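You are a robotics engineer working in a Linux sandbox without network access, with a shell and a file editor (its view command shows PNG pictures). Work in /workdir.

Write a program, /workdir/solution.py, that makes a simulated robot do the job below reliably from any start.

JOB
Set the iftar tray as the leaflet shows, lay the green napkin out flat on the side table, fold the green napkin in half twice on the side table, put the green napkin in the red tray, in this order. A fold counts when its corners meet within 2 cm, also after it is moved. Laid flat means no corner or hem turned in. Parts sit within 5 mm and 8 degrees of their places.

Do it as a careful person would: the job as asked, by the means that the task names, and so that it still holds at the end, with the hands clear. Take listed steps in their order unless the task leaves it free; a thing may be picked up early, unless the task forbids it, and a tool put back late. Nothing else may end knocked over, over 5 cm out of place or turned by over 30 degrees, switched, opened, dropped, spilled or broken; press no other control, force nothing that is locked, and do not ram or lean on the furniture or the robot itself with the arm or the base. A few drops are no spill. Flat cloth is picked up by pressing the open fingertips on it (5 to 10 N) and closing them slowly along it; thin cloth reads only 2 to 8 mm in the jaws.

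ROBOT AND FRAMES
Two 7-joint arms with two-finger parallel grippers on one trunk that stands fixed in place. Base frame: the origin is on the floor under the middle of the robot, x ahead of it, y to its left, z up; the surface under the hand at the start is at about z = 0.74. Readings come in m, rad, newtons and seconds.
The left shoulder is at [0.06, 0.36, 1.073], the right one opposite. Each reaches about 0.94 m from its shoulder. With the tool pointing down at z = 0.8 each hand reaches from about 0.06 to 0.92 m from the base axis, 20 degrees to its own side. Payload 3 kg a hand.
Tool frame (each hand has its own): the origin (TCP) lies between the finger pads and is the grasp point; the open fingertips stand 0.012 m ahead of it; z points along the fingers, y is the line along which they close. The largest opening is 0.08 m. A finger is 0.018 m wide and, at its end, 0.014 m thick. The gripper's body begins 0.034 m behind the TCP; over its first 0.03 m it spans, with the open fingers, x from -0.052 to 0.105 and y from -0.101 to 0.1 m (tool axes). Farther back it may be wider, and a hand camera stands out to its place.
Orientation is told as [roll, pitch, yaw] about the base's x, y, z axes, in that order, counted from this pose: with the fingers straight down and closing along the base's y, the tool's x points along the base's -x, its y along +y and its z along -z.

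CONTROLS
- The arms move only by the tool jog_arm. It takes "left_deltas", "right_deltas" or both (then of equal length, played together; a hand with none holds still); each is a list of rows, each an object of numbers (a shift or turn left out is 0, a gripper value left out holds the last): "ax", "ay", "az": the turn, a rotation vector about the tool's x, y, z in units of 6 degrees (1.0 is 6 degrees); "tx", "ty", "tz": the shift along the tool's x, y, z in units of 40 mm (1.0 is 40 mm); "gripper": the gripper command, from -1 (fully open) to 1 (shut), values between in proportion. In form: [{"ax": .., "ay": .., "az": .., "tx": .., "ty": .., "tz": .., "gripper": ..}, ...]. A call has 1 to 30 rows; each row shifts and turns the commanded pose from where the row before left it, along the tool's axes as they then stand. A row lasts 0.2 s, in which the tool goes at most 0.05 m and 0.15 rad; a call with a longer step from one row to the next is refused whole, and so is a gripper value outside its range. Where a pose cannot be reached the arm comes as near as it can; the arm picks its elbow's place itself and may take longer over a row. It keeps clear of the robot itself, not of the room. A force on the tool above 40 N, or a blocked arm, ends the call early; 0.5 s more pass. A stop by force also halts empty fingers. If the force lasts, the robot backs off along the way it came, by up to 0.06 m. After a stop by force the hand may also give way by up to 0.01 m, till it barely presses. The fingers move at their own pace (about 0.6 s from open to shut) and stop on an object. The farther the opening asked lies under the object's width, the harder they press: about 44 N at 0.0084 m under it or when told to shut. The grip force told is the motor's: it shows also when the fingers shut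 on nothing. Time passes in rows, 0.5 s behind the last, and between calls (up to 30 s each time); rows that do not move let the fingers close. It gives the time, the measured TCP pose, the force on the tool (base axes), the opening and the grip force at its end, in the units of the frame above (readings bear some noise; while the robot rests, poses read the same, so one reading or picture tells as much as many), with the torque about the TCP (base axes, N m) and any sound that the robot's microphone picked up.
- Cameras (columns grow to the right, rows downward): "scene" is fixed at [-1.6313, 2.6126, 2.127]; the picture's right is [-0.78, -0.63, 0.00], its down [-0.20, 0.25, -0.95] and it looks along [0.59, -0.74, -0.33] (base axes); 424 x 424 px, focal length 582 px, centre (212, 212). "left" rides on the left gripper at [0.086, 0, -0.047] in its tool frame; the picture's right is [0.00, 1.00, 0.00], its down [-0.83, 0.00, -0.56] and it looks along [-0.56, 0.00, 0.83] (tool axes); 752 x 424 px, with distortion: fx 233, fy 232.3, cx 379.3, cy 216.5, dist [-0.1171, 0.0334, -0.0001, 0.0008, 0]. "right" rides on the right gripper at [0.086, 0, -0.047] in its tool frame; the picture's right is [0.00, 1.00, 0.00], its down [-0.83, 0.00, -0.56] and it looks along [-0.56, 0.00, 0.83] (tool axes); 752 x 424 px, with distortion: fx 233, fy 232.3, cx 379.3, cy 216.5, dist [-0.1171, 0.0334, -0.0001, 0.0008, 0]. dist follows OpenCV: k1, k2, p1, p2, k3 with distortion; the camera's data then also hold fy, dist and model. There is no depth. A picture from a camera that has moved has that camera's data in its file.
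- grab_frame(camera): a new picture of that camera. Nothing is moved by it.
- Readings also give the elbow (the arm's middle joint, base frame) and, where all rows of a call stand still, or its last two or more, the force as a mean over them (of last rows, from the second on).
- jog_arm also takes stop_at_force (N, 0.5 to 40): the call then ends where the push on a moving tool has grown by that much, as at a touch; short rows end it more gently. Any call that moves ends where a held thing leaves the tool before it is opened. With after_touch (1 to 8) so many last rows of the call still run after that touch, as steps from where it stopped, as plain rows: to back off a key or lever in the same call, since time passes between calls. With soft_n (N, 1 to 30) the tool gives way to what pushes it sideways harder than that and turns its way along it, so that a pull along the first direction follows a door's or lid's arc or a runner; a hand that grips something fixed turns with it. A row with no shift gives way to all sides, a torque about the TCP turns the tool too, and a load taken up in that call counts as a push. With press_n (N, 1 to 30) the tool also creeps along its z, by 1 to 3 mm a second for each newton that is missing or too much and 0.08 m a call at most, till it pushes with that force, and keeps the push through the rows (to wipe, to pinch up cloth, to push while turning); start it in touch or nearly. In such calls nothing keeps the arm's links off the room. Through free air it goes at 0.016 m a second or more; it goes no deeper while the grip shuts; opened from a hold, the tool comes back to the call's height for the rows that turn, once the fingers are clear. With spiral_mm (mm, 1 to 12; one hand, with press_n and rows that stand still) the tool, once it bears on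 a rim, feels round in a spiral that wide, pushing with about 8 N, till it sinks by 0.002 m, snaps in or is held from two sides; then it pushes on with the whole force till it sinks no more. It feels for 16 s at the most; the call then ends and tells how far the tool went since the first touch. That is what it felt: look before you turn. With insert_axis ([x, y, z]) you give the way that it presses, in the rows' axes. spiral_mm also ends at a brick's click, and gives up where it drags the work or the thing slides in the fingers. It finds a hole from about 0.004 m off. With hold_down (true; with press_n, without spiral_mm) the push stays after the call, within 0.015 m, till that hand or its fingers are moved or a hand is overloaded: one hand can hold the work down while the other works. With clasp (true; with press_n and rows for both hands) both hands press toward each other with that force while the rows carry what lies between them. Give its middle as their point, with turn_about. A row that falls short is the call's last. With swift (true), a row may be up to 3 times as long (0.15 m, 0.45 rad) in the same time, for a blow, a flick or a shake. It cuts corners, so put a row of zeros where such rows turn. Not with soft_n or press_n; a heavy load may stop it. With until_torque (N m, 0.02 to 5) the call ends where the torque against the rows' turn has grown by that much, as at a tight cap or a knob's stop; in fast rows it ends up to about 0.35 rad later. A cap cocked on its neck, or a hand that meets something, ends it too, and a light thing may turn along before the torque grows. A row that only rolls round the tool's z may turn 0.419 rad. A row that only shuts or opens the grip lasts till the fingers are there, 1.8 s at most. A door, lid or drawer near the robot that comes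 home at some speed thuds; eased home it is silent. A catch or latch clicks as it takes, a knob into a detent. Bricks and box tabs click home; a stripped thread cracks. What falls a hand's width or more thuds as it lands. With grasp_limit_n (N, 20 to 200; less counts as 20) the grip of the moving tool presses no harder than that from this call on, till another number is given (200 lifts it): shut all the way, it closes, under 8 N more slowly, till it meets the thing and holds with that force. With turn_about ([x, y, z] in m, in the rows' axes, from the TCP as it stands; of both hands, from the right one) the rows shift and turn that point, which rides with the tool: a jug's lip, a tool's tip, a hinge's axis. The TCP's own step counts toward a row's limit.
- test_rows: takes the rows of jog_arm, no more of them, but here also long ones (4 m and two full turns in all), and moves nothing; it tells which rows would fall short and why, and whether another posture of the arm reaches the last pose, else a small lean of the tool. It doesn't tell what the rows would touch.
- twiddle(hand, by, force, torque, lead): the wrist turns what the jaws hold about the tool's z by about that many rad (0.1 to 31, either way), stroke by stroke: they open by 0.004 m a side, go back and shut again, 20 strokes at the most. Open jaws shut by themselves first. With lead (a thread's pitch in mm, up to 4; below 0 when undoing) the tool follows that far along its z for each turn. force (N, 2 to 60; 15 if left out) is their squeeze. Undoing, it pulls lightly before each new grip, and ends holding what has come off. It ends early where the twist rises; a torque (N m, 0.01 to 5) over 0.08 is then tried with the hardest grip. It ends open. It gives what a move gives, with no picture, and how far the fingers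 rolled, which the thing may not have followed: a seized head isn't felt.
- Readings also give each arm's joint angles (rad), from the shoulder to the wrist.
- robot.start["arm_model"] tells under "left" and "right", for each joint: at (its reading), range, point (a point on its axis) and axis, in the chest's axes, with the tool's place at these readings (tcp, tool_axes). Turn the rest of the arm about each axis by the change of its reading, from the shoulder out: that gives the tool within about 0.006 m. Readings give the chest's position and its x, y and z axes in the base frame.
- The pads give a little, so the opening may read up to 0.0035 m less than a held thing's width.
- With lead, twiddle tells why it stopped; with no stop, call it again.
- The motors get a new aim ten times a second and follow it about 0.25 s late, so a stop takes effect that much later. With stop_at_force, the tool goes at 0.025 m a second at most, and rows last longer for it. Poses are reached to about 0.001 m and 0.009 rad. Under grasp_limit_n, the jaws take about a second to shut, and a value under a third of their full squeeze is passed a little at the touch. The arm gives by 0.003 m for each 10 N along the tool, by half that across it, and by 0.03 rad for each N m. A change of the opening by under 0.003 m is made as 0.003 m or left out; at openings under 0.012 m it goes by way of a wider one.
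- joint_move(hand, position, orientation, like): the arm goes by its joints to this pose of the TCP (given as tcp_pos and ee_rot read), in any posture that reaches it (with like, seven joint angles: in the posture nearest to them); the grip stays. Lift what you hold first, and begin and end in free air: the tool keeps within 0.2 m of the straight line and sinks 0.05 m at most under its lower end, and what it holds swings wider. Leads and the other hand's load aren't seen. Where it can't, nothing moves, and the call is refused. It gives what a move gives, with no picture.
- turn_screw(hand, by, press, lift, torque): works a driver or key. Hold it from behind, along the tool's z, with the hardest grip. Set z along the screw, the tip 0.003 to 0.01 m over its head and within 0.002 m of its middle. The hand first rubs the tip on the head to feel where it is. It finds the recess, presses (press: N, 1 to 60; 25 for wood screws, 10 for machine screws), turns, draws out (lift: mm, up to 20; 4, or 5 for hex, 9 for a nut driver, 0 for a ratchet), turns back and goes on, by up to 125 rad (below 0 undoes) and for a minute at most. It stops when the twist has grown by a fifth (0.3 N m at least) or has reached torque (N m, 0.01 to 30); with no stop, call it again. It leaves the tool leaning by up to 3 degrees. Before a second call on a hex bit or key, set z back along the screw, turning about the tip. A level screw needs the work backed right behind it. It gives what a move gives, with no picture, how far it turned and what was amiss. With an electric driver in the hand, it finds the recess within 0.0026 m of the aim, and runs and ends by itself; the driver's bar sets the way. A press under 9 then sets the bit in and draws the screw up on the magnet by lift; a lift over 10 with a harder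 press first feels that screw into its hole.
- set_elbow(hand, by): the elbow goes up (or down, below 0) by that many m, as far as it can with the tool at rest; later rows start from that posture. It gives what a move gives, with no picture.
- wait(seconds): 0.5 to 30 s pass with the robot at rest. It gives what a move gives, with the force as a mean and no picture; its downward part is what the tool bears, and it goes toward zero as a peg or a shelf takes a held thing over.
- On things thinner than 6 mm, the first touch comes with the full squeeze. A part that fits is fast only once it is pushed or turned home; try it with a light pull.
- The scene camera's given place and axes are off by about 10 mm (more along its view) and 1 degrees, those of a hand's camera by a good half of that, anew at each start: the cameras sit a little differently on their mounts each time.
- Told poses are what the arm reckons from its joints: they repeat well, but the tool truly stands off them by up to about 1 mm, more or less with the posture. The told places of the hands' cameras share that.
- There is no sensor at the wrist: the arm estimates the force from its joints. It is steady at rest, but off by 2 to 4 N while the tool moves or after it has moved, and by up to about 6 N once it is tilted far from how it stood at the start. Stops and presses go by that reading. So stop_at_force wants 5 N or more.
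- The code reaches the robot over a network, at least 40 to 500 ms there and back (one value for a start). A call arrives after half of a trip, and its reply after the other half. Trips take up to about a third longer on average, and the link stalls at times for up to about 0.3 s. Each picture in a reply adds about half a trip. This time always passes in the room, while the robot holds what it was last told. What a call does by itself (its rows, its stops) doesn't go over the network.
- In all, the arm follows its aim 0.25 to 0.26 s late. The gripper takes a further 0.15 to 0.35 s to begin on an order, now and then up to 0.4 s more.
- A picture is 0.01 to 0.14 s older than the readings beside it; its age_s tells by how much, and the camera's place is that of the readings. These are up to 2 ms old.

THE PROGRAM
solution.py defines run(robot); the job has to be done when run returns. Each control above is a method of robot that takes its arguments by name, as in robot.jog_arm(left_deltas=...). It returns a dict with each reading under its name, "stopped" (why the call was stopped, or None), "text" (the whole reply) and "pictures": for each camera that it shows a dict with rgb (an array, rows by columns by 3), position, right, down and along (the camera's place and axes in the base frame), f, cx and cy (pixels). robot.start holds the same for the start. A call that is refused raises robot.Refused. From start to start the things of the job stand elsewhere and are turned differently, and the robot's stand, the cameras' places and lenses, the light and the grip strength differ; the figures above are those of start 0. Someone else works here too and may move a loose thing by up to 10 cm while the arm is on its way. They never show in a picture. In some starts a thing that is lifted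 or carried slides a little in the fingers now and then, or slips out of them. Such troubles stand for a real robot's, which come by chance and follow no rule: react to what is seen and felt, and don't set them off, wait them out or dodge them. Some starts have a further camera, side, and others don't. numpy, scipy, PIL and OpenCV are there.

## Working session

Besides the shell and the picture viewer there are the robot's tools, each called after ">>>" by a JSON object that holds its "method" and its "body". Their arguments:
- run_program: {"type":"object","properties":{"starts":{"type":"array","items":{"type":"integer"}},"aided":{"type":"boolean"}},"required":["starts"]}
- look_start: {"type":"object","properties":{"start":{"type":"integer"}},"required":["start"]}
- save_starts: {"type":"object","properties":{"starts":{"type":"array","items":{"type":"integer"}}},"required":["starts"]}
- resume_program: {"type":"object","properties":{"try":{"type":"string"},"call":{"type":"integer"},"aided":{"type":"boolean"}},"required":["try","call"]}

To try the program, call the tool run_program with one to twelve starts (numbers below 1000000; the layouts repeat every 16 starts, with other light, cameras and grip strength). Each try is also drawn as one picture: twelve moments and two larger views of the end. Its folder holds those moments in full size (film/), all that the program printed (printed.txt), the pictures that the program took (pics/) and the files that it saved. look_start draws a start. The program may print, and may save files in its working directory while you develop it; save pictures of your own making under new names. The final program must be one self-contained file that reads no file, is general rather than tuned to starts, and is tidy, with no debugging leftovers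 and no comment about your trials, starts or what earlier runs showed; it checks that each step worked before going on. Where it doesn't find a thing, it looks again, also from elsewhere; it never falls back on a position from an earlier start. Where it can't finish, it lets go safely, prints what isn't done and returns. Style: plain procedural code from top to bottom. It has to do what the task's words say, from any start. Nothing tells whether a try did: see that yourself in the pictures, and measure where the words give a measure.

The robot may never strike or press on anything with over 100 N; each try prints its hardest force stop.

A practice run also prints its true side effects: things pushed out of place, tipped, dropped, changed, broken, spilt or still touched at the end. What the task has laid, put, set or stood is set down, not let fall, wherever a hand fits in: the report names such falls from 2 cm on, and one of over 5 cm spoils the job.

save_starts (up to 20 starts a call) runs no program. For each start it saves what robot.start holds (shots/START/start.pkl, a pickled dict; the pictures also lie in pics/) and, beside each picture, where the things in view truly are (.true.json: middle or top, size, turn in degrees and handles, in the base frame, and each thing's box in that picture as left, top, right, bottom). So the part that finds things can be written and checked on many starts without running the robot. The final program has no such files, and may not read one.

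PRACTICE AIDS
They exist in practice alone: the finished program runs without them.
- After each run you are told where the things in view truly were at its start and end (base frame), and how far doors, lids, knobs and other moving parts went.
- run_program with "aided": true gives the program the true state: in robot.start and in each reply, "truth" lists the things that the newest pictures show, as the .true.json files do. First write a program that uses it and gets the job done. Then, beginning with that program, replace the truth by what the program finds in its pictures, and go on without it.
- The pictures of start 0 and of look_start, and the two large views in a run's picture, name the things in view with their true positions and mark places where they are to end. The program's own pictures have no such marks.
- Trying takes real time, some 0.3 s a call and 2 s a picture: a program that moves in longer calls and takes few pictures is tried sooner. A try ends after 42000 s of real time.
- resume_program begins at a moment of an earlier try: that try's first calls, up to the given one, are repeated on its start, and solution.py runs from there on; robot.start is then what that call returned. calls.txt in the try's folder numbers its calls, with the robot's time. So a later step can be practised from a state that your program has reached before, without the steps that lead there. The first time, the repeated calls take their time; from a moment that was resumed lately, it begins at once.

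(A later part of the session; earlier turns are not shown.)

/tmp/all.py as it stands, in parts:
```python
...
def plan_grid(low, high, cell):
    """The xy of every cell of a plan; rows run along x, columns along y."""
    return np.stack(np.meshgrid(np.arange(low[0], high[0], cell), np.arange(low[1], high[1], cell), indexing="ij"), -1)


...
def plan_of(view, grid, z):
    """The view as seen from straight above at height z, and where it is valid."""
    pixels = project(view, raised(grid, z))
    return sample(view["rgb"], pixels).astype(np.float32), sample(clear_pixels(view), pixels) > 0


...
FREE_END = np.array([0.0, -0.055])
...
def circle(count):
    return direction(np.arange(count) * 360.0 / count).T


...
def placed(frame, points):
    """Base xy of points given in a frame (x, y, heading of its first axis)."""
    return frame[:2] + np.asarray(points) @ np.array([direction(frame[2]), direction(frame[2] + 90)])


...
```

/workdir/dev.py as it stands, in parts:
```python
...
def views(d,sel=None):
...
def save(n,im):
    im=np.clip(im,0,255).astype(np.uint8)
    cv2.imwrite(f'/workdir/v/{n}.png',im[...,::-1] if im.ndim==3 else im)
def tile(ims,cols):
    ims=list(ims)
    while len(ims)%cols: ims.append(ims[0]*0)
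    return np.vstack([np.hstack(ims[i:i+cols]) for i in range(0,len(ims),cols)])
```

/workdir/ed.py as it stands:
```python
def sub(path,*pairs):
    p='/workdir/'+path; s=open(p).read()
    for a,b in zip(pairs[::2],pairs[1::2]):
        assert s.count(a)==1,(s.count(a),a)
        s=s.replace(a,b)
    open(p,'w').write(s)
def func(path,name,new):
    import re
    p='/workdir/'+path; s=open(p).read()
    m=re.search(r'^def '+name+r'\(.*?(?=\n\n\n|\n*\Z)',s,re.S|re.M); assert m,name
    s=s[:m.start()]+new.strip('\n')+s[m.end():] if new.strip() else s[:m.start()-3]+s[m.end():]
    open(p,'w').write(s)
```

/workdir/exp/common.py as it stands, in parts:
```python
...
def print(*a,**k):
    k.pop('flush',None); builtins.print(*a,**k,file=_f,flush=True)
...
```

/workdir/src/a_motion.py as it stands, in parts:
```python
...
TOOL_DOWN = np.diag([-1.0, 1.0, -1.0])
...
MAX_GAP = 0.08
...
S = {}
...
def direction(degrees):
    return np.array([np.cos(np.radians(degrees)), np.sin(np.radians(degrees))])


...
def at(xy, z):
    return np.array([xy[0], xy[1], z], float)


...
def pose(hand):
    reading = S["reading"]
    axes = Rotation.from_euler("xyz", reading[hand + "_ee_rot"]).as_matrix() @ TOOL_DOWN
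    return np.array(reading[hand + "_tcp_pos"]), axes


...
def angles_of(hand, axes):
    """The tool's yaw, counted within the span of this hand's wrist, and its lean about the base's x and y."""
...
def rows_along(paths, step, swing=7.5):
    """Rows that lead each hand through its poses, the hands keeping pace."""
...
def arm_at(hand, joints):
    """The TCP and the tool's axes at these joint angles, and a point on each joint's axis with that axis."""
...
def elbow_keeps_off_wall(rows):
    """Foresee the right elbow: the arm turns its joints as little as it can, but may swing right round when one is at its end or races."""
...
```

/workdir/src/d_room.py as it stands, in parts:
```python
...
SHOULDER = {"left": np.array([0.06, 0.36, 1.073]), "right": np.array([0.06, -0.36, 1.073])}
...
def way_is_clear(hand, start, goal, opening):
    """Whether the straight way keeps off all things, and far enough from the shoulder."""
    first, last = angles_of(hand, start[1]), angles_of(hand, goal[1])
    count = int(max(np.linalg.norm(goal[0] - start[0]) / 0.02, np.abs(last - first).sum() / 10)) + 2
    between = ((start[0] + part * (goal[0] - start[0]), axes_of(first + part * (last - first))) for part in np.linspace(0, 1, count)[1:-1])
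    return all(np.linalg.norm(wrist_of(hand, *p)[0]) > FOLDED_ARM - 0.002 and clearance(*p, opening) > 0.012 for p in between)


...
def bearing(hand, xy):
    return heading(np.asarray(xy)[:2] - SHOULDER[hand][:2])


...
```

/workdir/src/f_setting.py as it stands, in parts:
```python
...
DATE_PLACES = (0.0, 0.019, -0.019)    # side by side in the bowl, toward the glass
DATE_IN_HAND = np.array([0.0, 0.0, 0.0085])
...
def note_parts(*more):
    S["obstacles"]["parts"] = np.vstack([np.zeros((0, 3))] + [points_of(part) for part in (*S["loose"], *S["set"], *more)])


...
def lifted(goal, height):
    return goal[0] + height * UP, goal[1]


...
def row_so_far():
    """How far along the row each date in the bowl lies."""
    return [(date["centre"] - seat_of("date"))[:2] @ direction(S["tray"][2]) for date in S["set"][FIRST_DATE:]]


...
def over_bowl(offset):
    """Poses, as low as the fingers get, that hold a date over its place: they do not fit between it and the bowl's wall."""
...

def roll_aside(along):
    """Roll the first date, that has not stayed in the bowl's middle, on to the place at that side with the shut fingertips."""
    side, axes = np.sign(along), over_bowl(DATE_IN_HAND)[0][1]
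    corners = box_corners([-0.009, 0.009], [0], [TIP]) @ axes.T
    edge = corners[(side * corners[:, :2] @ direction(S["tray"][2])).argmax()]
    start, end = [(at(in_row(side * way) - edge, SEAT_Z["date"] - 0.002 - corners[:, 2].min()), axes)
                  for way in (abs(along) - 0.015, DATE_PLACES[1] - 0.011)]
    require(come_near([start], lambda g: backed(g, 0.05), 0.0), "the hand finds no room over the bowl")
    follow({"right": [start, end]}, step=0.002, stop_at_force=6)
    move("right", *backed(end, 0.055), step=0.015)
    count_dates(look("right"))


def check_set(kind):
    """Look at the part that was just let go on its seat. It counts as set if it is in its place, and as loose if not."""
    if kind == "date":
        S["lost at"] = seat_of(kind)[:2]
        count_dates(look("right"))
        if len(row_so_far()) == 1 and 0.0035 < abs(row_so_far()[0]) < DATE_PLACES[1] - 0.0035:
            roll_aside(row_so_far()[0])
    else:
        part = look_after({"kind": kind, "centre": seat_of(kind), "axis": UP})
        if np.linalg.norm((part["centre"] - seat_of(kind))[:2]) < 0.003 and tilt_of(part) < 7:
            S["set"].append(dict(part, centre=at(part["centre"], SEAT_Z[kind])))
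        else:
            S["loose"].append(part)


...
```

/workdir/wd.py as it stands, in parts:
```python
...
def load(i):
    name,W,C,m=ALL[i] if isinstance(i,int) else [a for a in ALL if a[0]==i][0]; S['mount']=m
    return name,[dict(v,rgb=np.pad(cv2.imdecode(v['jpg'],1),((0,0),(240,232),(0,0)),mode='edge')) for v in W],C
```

```bash
cd /workdir && sed -n 84,100p runs/113_start61/log.txt | cut -c1-220; cat dev.py t41.py; cat kin.py | head -n 60
```

```text
   fingers call 194 t 245.7 324 None [ 0.6489 -0.2255  0.7761] [ 76.4 -34.7   8.6] F [-0.1 -1.9  1.5] gap 0.0388 0.1
  [pic 35 right call 197 t 247.4 _go/set_tray/attempt/set_next_part/check_set]
  [pic 36 right call 201 t 250.6 _go/set_tray/attempt/set_next_part/check_set/count_dates/close_views/look_at]
   fit dates_in_bowl 2 date 0.51 [ 0.644 -0.238  0.757] e[-1  1  0] 0/0 y-3
   fit dates_in_bowl 2 date 0.20 [ 0.641 -0.253  0.757] e[ -4 -14   0] 0/0 y-2
   fit dates_in_bowl 2 date 0.20 [ 0.651 -0.221  0.757] e[ 6 18  0] 0/0 y13
   fit dates_in_bowl 2 date 0.20 [ 0.653 -0.222  0.757] e[ 8 17  0] 0/0 y2
   fit dates_in_bowl 2 date 0.20 [ 0.641 -0.253  0.757] e[ -4 -14   0] 0/0 y-2
   fit dates_in_bowl 2 date 0.17 [ 0.653 -0.216  0.757] e[ 8 23  0] 0/0 y11
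  [pic 37 right call 210 t 266.8 _go/set_tray/attempt/set_next_part/check_set/roll_aside]
  [pic 38 right call 214 t 270.1 _go/set_tray/attempt/set_next_part/check_set/roll_aside/count_dates/close_views/look_at]
   fit dates_in_bowl 2 date 0.51 [ 0.644 -0.242  0.757] e[0 0 0] 0/0 y-0
   fit dates_in_bowl 2 date 0.19 [ 0.649 -0.224  0.757] e[ 5 18  0] 0/0 y14
   fit dates_in_bowl 2 date 0.18 [ 0.648 -0.224  0.757] e[ 4 18  0] 0/0 y-5
   fit dates_in_bowl 2 date 0.15 [ 0.651 -0.221  0.757] e[ 7 21  0] 0/0 y11
SET 5 call 214
TRUE cove [1.4 0.5] z0.846 t0 | bowl [-0.3  1.1] z0.756 t0 | coas [ 1.7 -0.5] z0.752 t0 | date [13.3  0.1] z0.757 t0 y-1 | glas [0.2 1.3] z0.792 t0
import sys,pickle,glob,time
for f in sorted(glob.glob('/workdir/src/*.py')): exec(compile(open(f).read(),f,'exec'))
np.set_printoptions(precision=4,suppress=True,linewidth=200)
PIX=0.0
def views(d,sel=None):
    if not d.startswith(('runs','/')): d='/workdir/runs/'+d
    f=open(f'{d}/log.pkl','rb'); V=[]
    while True:
        try: v=pickle.load(f)
        except Exception: break
        S['mount']=v['mount']
        if sel is None or (sel(v) if callable(sel) else v['n'] in sel):
            v['rgb']=cv2.imdecode(v['rgb'],1); V.append(v); S.update(v['state'])
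    S.setdefault('obstacles',{}); S.setdefault('wall',-1.0); S.setdefault('held',None)
    return V
def tru(V,name):
    for v in V:
        t=[t for t in v['truth'] if t['name']==name]
        if t: return t
def save(n,im):
    im=np.clip(im,0,255).astype(np.uint8)
    cv2.imwrite(f'/workdir/v/{n}.png',im[...,::-1] if im.ndim==3 else im)
def tile(ims,cols):
    ims=list(ims)
    while len(ims)%cols: ims.append(ims[0]*0)
    return np.vstack([np.hstack(ims[i:i+cols]) for i in range(0,len(ims),cols)])
exec(open('dev.py').read())
ims=[]
for d in sum([sorted(glob.glob(f'runs/{r}_start*')) for r in sys.argv[1:]],[]):
    for v in views(d,lambda v:v['tag'].endswith('see_napkin')):
        t=[t for t in v['truth'] if t['name']=='green napkin']
        if not t or t[0]['lies_open']<.41: continue
        C=np.array(t[0]['own_corners'])
        S['mount']=v['mount']; c=np.array(t[0]['centre'][:2])
        g=plan_grid(c-.22,c+.22,.002); rgb,_=plan_of(v,g,.742); im=np.ascontiguousarray(np.clip(rgb,0,255).astype(np.uint8)[::-1,::-1])
        for p in C: q=219-(p[:2]-g[0,0])/.002; cv2.circle(im,(int(q[1]),int(q[0])),2,(255,0,255),-1)
        cv2.putText(im,f"{d[-2:]} #{v['n']} {t[0]['lies_open']}",(2,14),0,.5,(255,255,0),1); ims.append(im[:220,:220])
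save('a',tile(ims,7))
from dev import *
_st=pickle.load(open('/workdir/shots/0/start.pkl','rb')); AM=_st['arm_model']; CH=np.array([0,0,1.073])
def fk(h,q):
    m=AM[h]; R=np.eye(3); t=np.zeros(3); P=[];A=[]
    for p,a,d in zip(np.array(m['point']),np.array(m['axis']),q-np.array(m['at'])):
        P.append(R@p+t+CH); A.append(R@a); r=cv2.Rodrigues(unit(a)*d)[0]; t=t+R@(p-r@p); R=R@r
    return R@m['tcp']+t+CH,R@np.array(m['tool_axes']).T,np.array(P),np.array(A)
def ik(h,q,p,Ax,n=25):
    lo,hi=np.array(AM[h]['range']).T; q=q.copy()
    for i in range(n):
        x,R,P,A=fk(h,q); e=np.r_[p-x,0.3*Rotation.from_matrix(Ax@R.T).as_rotvec()]
        J=np.vstack([np.cross(A,x-P).T,0.3*A.T]); Ji=J.T@np.linalg.inv(J@J.T+1e-4*np.eye(6))
        u=(2*q-lo-hi)/(hi-lo); g=-0.1*u**9; g[2]-=0.004*q[2]
        q=np.clip(q+np.clip(Ji@e+(np.eye(7)-Ji@J)@g,-.2,.2),lo,hi)
    return q,np.linalg.norm(e)
def walk(h,goals,q=None):
    q=np.array(AM[h]['at']) if q is None else q
    for p,Ax in goals:
        x,R=fk(h,q)[:2]; a,b=angles_of(h,R),angles_of(h,Ax); worst=0
        for s in np.linspace(0,1,16)[1:]:
            q,e=ik(h,q,x+s*(np.array(p)-x),axes_of(a+s*(b-a)),12); worst=max(worst,e)
    return q,worst
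if __name__=='__main__':
  print(AM['left']['range'][6])
  for h,sg in (('right',1),('left',-1)):
    for y in (0.05,0.2,0.35):
      for z,pitch,tw in ((1.05,-90,0),(1.05,-135,0),(1.35,-90,180),(1.35,-45,0)):
        out=[]
        for yaw in (-20,10,40,70,100,130):
            A=attitude(sg*yaw,pitch)@turn(UP,tw)
            q,e=walk(h,[([0.48,y,z],attitude(sg*yaw,-60)),([0.48,y,z],A)]); out.append(f'{yaw}:'+('ok ' if e<0.004 else '-- ')+f'{q[4]:+.1f} {q[6]:+.1f}')
        print(h,y,z,pitch,tw,' | '.join(out))
```

```bash
cd /workdir && cat ed.py && cat > p1.py <<'EOF'
from ed import *
func('src/d_room.py','route','''def routes(hand, goal, lowest, opening):
    """Ways to goal, the lowest and straightest first: up, across (round the leaflet, the shoulder or the glass), and down."""
    start = pose(hand)
    outward = [SHOULDER[hand][:2] + far * direction(bearing(hand, (start[0] + goal[0]) / 2)) for far in (0.42, 0.52)]
    for z in np.arange(max(lowest, min(start[0][2], goal[0][2])), 1.06, 0.02):
        first, last = [(at(p, max(z, p[2])), axes) for p, axes in (start, goal)]
        detours = [[], [(at(outward[0], z), goal[1])], [(p - [0.08 * (p[0] > 0.45), 0, 0], axes) for p, axes in (first, last)]]
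        if S["held"]:
            detours += [[(at(placed(S["tray"], FREE_END), z), goal[1])], [(at(outward[1], z), start[1]), (at(outward[1], z), goal[1])]]
        for detour in detours:
            way = [first, *detour, last]
            if all(way_is_clear(hand, a, b, opening) for a, b in zip(way, way[1:])):
                yield way + [goal]
    yield [(at(p, max(1.06, p[2])), axes) for p, axes in (start, goal)] + [goal]


def route(hand, goal, lowest=0.0, opening=MAX_GAP):
    """The first way to goal on which the right elbow keeps off the wall, or else the first of all."""
    ways, again = itertools.tee(itertools.islice(routes(hand, goal, lowest, opening), 12))
    return next((way for way in ways if hand == "left" or elbow_keeps_off_wall(rows_along({hand: way}, 0.045)[hand])), next(again))
''')
sub('src/f_setting.py','def roll_aside(along):','def roll_aside(along, beyond):',
'DATE_PLACES[1] - 0.011)]','DATE_PLACES[1] - 0.011 + beyond)]',
'''        if len(row_so_far()) == 1 and 0.0035 < abs(row_so_far()[0]) < DATE_PLACES[1] - 0.0035:
            roll_aside(row_so_far()[0])
''','''        for beyond in (0.001, 0.003, 0.005):
            if len(row_so_far()) == 1 and 0.0035 < abs(row_so_far()[0]) < DATE_PLACES[1] - 0.0035:
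                roll_aside(row_so_far()[0], beyond)
''')
EOF
python3 p1.py; ls runs/113_start57/*.pkl; cat > t52.py <<'EOF'
exec(open('dev.py').read())
st=pickle.load(open('shots/9/start.pkl','rb'))
class R: start=st
S.update(pickle.load(open(sorted(glob.glob('runs/113_start57/set*.pkl'))[-1],'rb')))
S['robot']=R; S['reading']=dict(st)
print(st['arm_model']['right']['range'],S['wall'],S['tray'],len(S['set']))
for q in ([0.06,0.28,0.29,2.68,0.74,-0.,-1.14],[-0.18,0.28,0.37,2.73,-0.02,-0.03,-0.51],[-0.63,0.51,0.98,2.66,1.06,-0.3,-1.54]):
    q=np.array(q); p,A,P,_=arm_at('right',q)
    S['reading'].update({'right_joint angles':q,'right_tcp_pos':p,'right_ee_rot':Rotation.from_matrix(A@TOOL_DOWN).as_euler('xyz'),'right_elbow':P[3],'right_finger_gap':.034})
    S['loose']=[]; note_parts()
    S['held']=dict(kind='date',how='date',centre=DATE_IN_HAND,axis=np.array([0,1.,0]))
    print(p,angles_of('right',A))
    for g in over_bowl(DATE_IN_HAND)[:3]:
        t=time.time()
        print('  ',g[0],angles_of('right',g[1]).round(),[(len(w),round(w[0][0][2],2),elbow_keeps_off_wall(rows_along({'right':w},.045)['right'])) for w in itertools.islice(routes('right',lifted(g,.045),0,.034),12)],round(time.time()-t,1))
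EOF
python3 t52.py
```

```text
def sub(path,*pairs):
    p='/workdir/'+path; s=open(p).read()
    for a,b in zip(pairs[::2],pairs[1::2]):
        assert s.count(a)==1,(s.count(a),a)
        s=s.replace(a,b)
    open(p,'w').write(s)
def func(path,name,new):
    import re
    p='/workdir/'+path; s=open(p).read()
    m=re.search(r'^def '+name+r'\(.*?(?=\n\n\n|\n*\Z)',s,re.S|re.M); assert m,name
    s=s[:m.start()]+new.strip('\n')+s[m.end():] if new.strip() else s[:m.start()-3]+s[m.end():]
    open(p,'w').write(s)
runs/113_start57/log.pkl
runs/113_start57/room.pkl
runs/113_start57/set115.pkl
runs/113_start57/set142.pkl
runs/113_start57/set166.pkl
runs/113_start57/set190.pkl
runs/113_start57/set214.pkl
runs/113_start57/set238.pkl
runs/113_start57/set263.pkl
runs/113_start57/set91.pkl
[[-2.86234, 2.86234], [-1.72788, 1.72788], [-2.86234, 2.86234], [0.10472, 3.03687], [-2.86234, 2.86234], [-0.57596, 3.12414], [-3.64774, 2.07694]] -0.5775000691262329 [  0.4634   0.0462 -84.4896] 1
[ 0.4702 -0.2552  0.8   ] [41.9092  7.8933 -8.9224]
   [0.555  0.1062 0.7729] [ 96. -36.  -3.] [(3, np.float64(0.8), np.True_), (4, np.float64(0.8), np.True_), (5, np.float64(0.8), np.False_), (4, np.float64(0.8), np.True_), (5, np.float64(0.8), np.True_), (3, np.float64(0.82), np.True_), (4, np.float64(0.82), np.True_), (5, np.float64(0.82), np.False_), (4, np.float64(0.82), np.True_), (5, np.float64(0.82), np.True_), (3, np.float64(0.84), np.True_), (4, np.float64(0.84), np.True_)] 0.9
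   [0.5551 0.1055 0.7734] [ 96. -30.  -3.] [(3, np.float64(0.8), np.True_), (4, np.float64(0.8), np.True_), (5, np.float64(0.8), np.False_), (4, np.float64(0.8), np.True_), (5, np.float64(0.8), np.True_), (3, np.float64(0.82), np.True_), (4, np.float64(0.82), np.True_), (5, np.float64(0.82), np.False_), (4, np.float64(0.82), np.True_), (5, np.float64(0.82), np.True_), (3, np.float64(0.84), np.True_), (4, np.float64(0.84), np.True_)] 0.9
   [0.5552 0.1047 0.7738] [ 96. -24.  -2.] [(3, np.float64(0.8), np.True_), (4, np.float64(0.8), np.True_), (5, np.float64(0.8), np.False_), (4, np.float64(0.8), np.True_), (5, np.float64(0.8), np.True_), (3, np.float64(0.82), np.True_), (4, np.float64(0.82), np.True_), (5, np.float64(0.82), np.False_), (4, np.float64(0.82), np.True_), (5, np.float64(0.82), np.True_), (3, np.float64(0.84), np.True_), (4, np.float64(0.84), np.True_)] 0.9
[ 0.4723 -0.2567  0.803 ] [39.9712  7.4284 -9.1379]
   [0.555  0.1062 0.7729] [ 96. -36.  -3.] [(3, np.float64(0.8), np.True_), (4, np.float64(0.8), np.True_), (5, np.float64(0.8), np.False_), (4, np.float64(0.8), np.True_), (5, np.float64(0.8), np.True_), (3, np.float64(0.82), np.True_), (4, np.float64(0.82), np.True_), (5, np.float64(0.82), np.False_), (4, np.float64(0.82), np.True_), (5, np.float64(0.82), np.True_), (3, np.float64(0.84), np.True_), (4, np.float64(0.84), np.True_)] 0.9
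   [0.5551 0.1055 0.7734] [ 96. -30.  -3.] [(3, np.float64(0.8), np.True_), (4, np.float64(0.8), np.True_), (5, np.float64(0.8), np.False_), (4, np.float64(0.8), np.True_), (5, np.float64(0.8), np.True_), (3, np.float64(0.82), np.True_), (4, np.float64(0.82), np.True_), (5, np.float64(0.82), np.False_), (4, np.float64(0.82), np.True_), (5, np.float64(0.82), np.True_), (3, np.float64(0.84), np.True_), (4, np.float64(0.84), np.True_)] 0.9
   [0.5552 0.1047 0.7738] [ 96. -24.  -2.] [(3, np.float64(0.8), np.True_), (4, np.float64(0.8), np.True_), (5, np.float64(0.8), np.False_), (4, np.float64(0.8), np.True_), (5, np.float64(0.8), np.True_), (3, np.float64(0.82), np.True_), (4, np.float64(0.82), np.True_), (5, np.float64(0.82), np.False_), (4, np.float64(0.82), np.True_), (5, np.float64(0.82), np.True_), (3, np.float64(0.84), np.True_), (4, np.float64(0.84), np.True_)] 0.9
[ 0.4711 -0.2575  0.8001] [ 38.6329  12.7188 -15.3098]
   [0.555  0.1062 0.7729] [ 96. -36.  -3.] [(3, np.float64(0.8), np.False_), (4, np.float64(0.8), np.False_), (5, np.float64(0.8), np.False_), (4, np.float64(0.8), np.False_), (5, np.float64(0.8), np.False_), (3, np.float64(0.82), np.False_), (4, np.float64(0.82), np.True_), (5, np.float64(0.82), np.False_), (4, np.float64(0.82), np.False_), (5, np.float64(0.82), np.True_), (3, np.float64(0.84), np.False_), (4, np.float64(0.84), np.False_)] 1.0
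   [0.5551 0.1055 0.7734] [ 96. -30.  -3.] [(3, np.float64(0.8), np.False_), (4, np.float64(0.8), np.False_), (5, np.float64(0.8), np.False_), (4, np.float64(0.8), np.False_), (5, np.float64(0.8), np.False_), (3, np.float64(0.82), np.False_), (4, np.float64(0.82), np.True_), (5, np.float64(0.82), np.False_), (4, np.float64(0.82), np.False_), (5, np.float64(0.82), np.True_), (3, np.float64(0.84), np.False_), (4, np.float64(0.84), np.False_)] 0.9
   [0.5552 0.1047 0.7738] [ 96. -24.  -2.] [(3, np.float64(0.8), np.False_), (4, np.float64(0.8), np.False_), (5, np.float64(0.8), np.False_), (4, np.float64(0.8), np.False_), (5, np.float64(0.8), np.False_), (3, np.float64(0.82), np.False_), (4, np.float64(0.82), np.True_), (5, np.float64(0.82), np.False_), (4, np.float64(0.82), np.False_), (5, np.float64(0.82), np.True_), (3, np.float64(0.84), np.False_), (4, np.float64(0.84), np.True_)] 0.9
```

```bash
cd /workdir && sed -i "s/sorted(glob.glob('runs\/113_start57\/set\*.pkl'))\[-1\]/'runs\/113_start57\/set263.pkl'/; s/\[(len(w),round(w\[0\]\[0\]\[2\],2),elbow_keeps_off_wall(rows_along({'right':w},.045)\['right'\])) for w/[int(elbow_keeps_off_wall(rows_along({'right':w},.045)['right'])) for w/" t52.py && python3 t52.py
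```

```text
[[-2.86234, 2.86234], [-1.72788, 1.72788], [-2.86234, 2.86234], [0.10472, 3.03687], [-2.86234, 2.86234], [-0.57596, 3.12414], [-3.64774, 2.07694]] -0.5775000691262329 [  0.4634   0.0462 -84.4896] 6
[ 0.4702 -0.2552  0.8   ] [41.9092  7.8933 -8.9224]
   [0.5534 0.1235 0.7853] [ 96. -24.  -2.] [0, 0, 1, 0, 1, 1, 1, 1, 1, 1, 1, 1] 2.4
   [0.5533 0.1243 0.7859] [ 96. -30.  -3.] [0, 0, 1, 0, 1, 1, 1, 1, 1, 1, 1, 1] 2.3
   [0.5532 0.125  0.7859] [ 96. -36.  -3.] [0, 0, 1, 0, 1, 1, 1, 1, 1, 1, 1, 1] 2.4
[ 0.4723 -0.2567  0.803 ] [39.9712  7.4284 -9.1379]
   [0.5534 0.1235 0.7853] [ 96. -24.  -2.] [0, 1, 0, 1, 1, 1, 1, 1, 1, 1, 1, 1] 2.3
   [0.5533 0.1243 0.7859] [ 96. -30.  -3.] [0, 0, 1, 0, 1, 1, 1, 1, 1, 1, 1, 1] 2.2
   [0.5532 0.125  0.7859] [ 96. -36.  -3.] [0, 0, 1, 0, 1, 1, 1, 1, 1, 1, 1, 1] 2.2
[ 0.4711 -0.2575  0.8001] [ 38.6329  12.7188 -15.3098]
   [0.5534 0.1235 0.7853] [ 96. -24.  -2.] [0, 0, 0, 0, 0, 0, 0, 1, 1, 0, 1, 1] 2.2
   [0.5533 0.1243 0.7859] [ 96. -30.  -3.] [0, 0, 0, 0, 0, 0, 0, 1, 1, 0, 1, 1] 2.3
   [0.5532 0.125  0.7859] [ 96. -36.  -3.] [0, 0, 0, 0, 0, 1, 1, 0, 1, 1, 1, 1] 2.4
```

```bash
cd /workdir && cat > t53.py <<'EOF'
exec(open('dev.py').read())
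ims=[]
for d in sys.argv[1:]:
    for v in views(d,lambda v:v['tag'].endswith('see_napkin')):
        t=[t for t in v['truth'] if t['name']=='green napkin']
        if not t: continue
        C=np.array(t[0]['own_corners'])
        S['mount']=v['mount']; c=np.array(t[0]['centre'][:2])
        g=plan_grid(c-.2,c+.2,.0015); rgb,_=plan_of(v,g,.742); im=np.ascontiguousarray(np.clip(rgb*1.2,0,255).astype(np.uint8)[::-1,::-1])
        for i,p in enumerate(C): q=len(im)-1-(p[:2]-g[0,0])/.0015; cv2.circle(im,(int(q[1]),int(q[0])),2,(255,0,255),-1); cv2.putText(im,str(i),(int(q[1])+3,int(q[0])),0,.4,(255,0,255),1)
        cv2.putText(im,f"{d[-2:]} #{v['n']} {t[0]['lies_open']}",(2,14),0,.5,(255,255,0),1); ims.append(im[:266,:266])
save('a',tile(ims,6))
EOF
python3 t53.py 113_start71 113_start66; cp v/a.png v/b.png;  python3 t53.py 113_start84 110_start71
```

```text
(no output)
```

View /workdir/v/b.png

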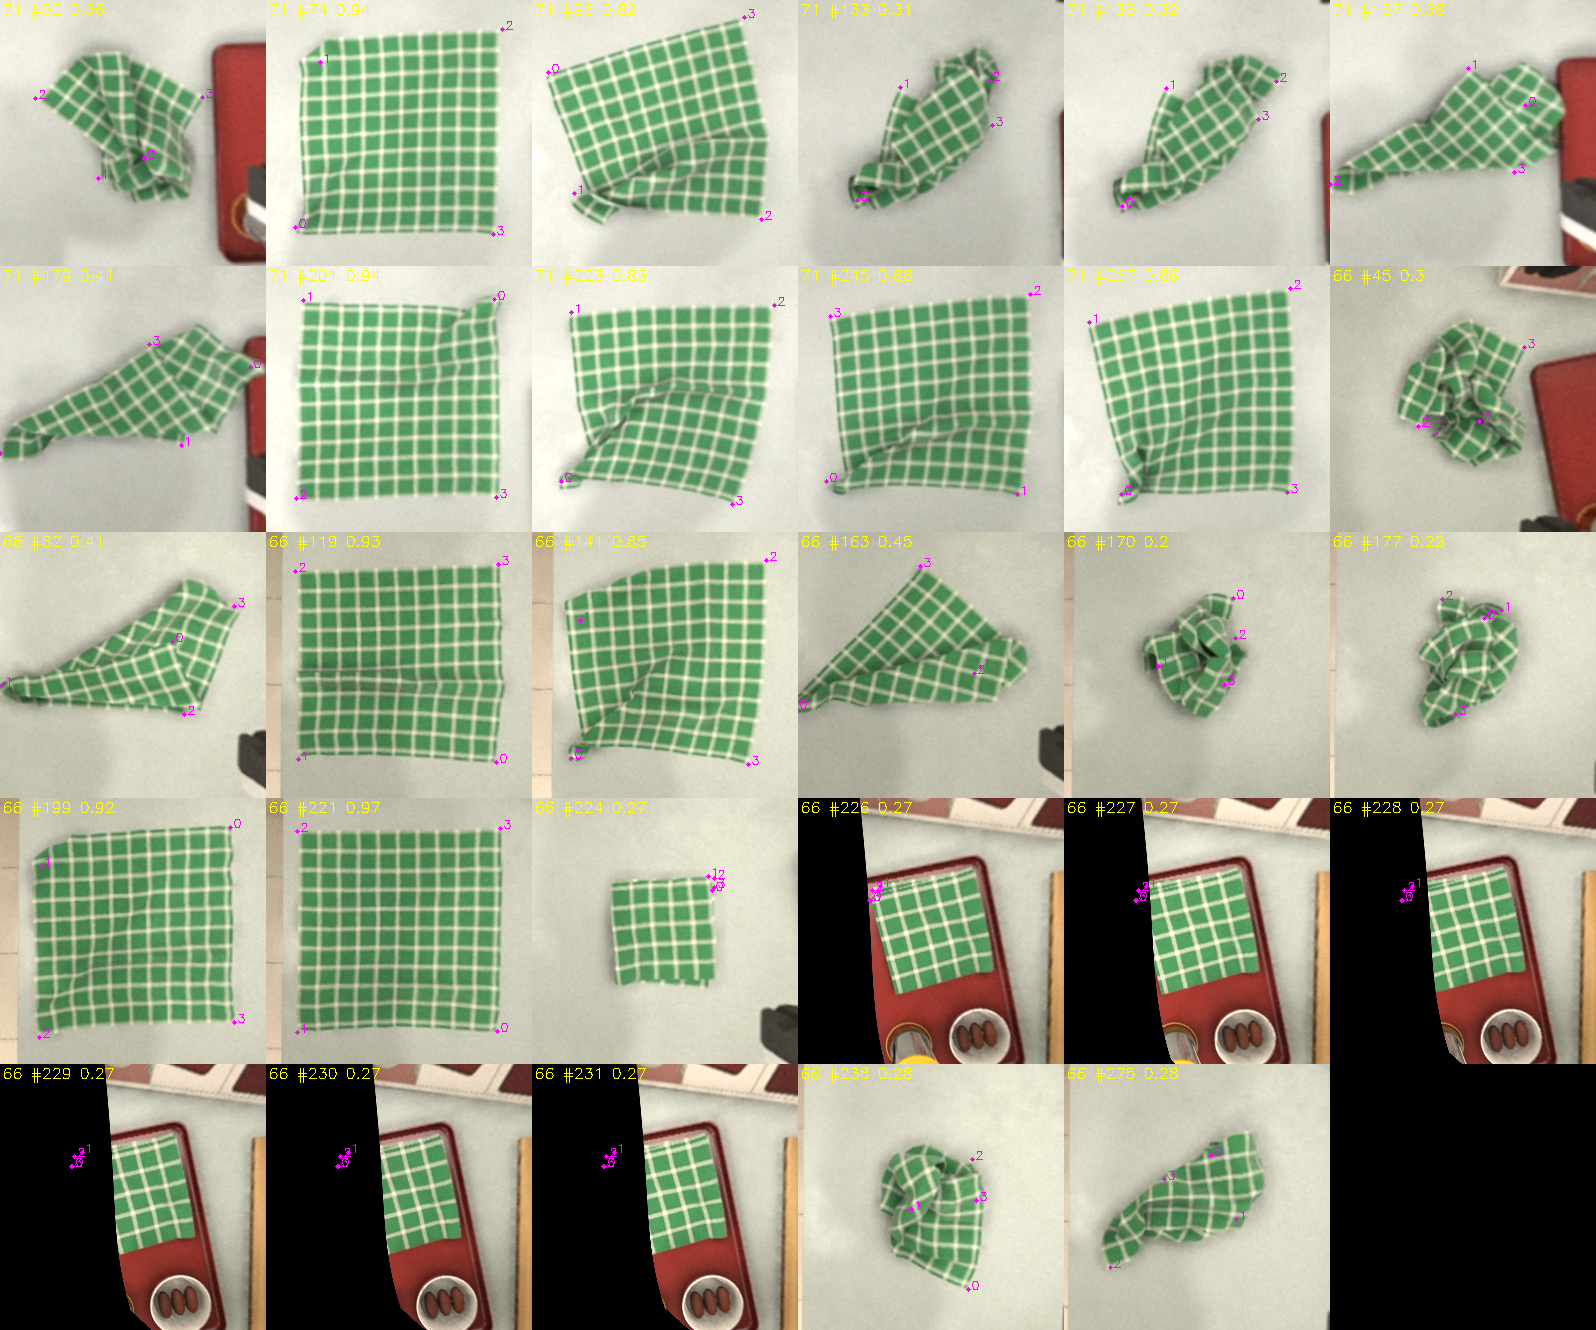

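View /workdir/v/a.png

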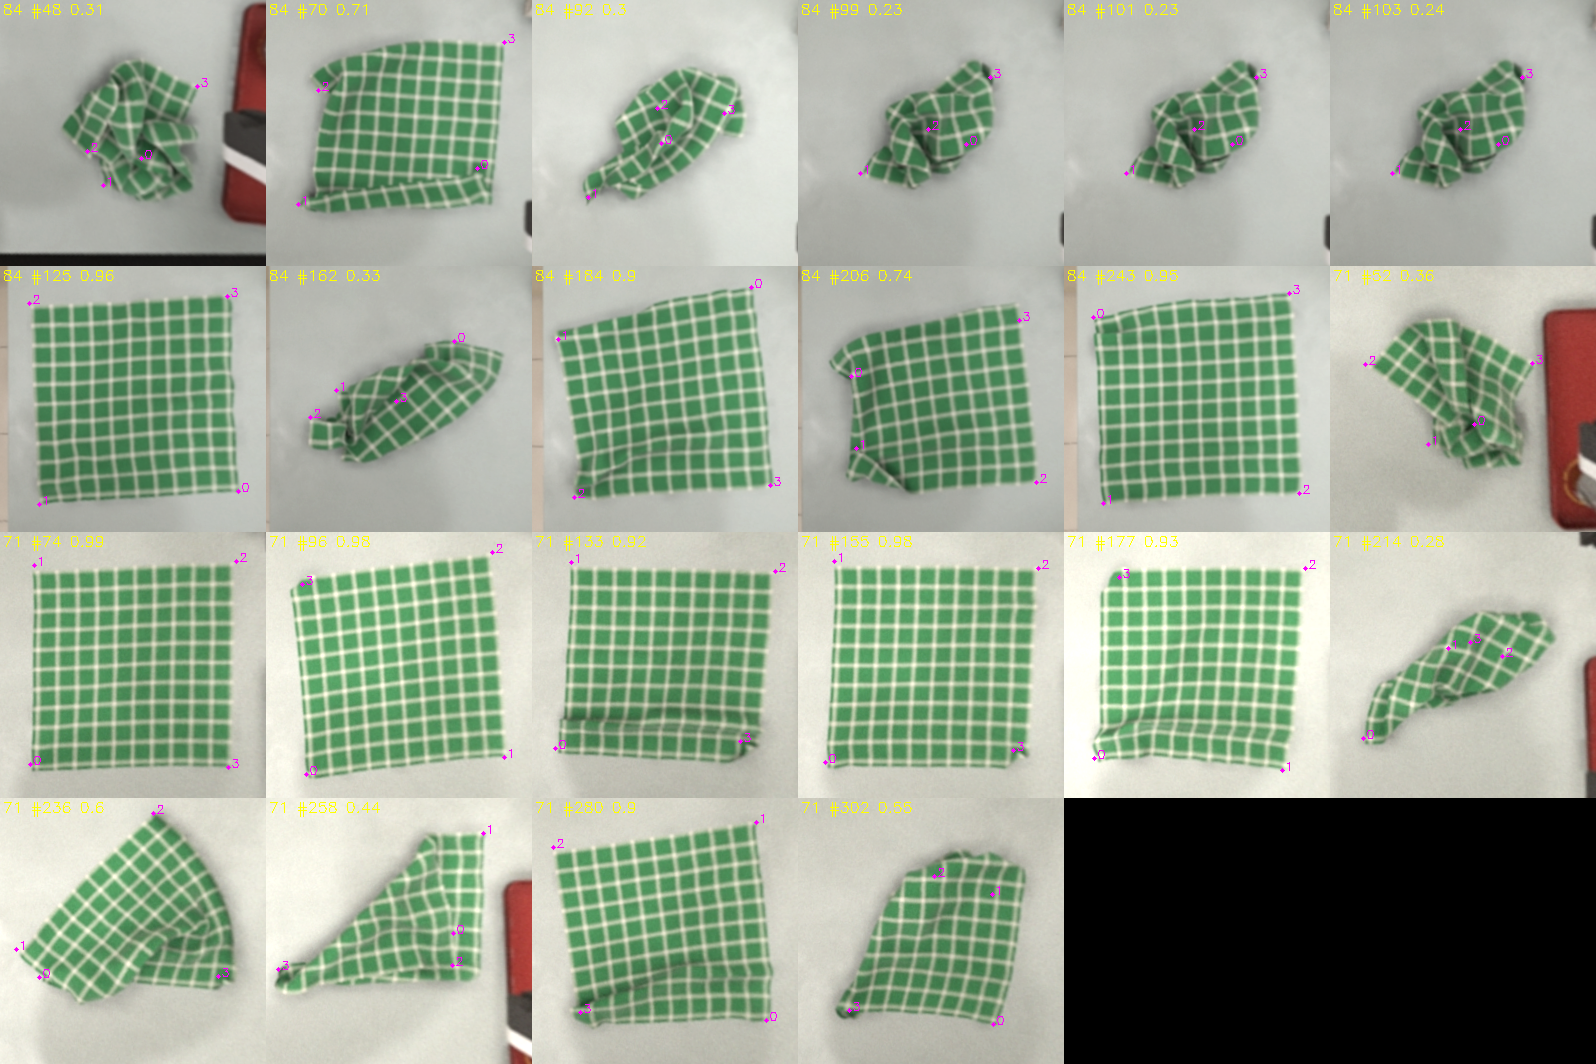

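```bash
cd /workdir; cat exp/e27.py exp/e32.py
```

```text
def main(robot):
    global follow
    spy('see_napkin',seen); spy_grasps(); wrapf('side_corners',cands); spy_elbow()
    wrapf('shut_on_cloth',lambda r,h:(corner_offsets('shut '+h),h=='right' and look('right','shut')))
    wrapf('take_lowest_corner',lambda *a:(keep('hung%d'%robot.n),print('HUNG',robot.n)))
    f0=follow
    def follow(paths,*a,**k):
        if k.get('step')==0.023: corner_offsets('stretched'); look('left','stretched'); look('right','stretched')
        return f0(paths,*a,**k)
    restore(f'086_start{START}/room'); S['obstacles'].pop('parts',None)
    move("left", [0.45, pose("left")[0][1] + 0.2, 1.07])
    middle=flat_end()+[0.13,-0.05]
    for k in range(4):
        try:
            park('right'); n=see_napkin(middle); middle=flat_end()+[0.13,0]
            if k==3 or (k==2 and lies_flat(n)): break
            spread(n)
        except (RuntimeError,robot.Refused) as e: print('broke',e); free_the_hands()
def main(robot):
    restore('110_start65/set155')
    floor={111:0.0,112:0.0325,113:0.0335}.get(RUNNO,0.032)
    goal=pose('right')
    set_fingers('right',floor,grasp_limit_n=20); rep('right','shut')
    move('right',*lifted(goal,0.035),step=0.015); rep('right','up'); print(tr('date'))
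    for _ in range(3):
        S['reading']=robot.wait(seconds=3); rep('right','wait')
    look('right'); print([t['centre'] for t in tr('date')])
    move('right',*lifted(goal,0.002),step=0.01); set_fingers('right',0.045); move('right',*backed(goal,0.06),step=0.015)
```

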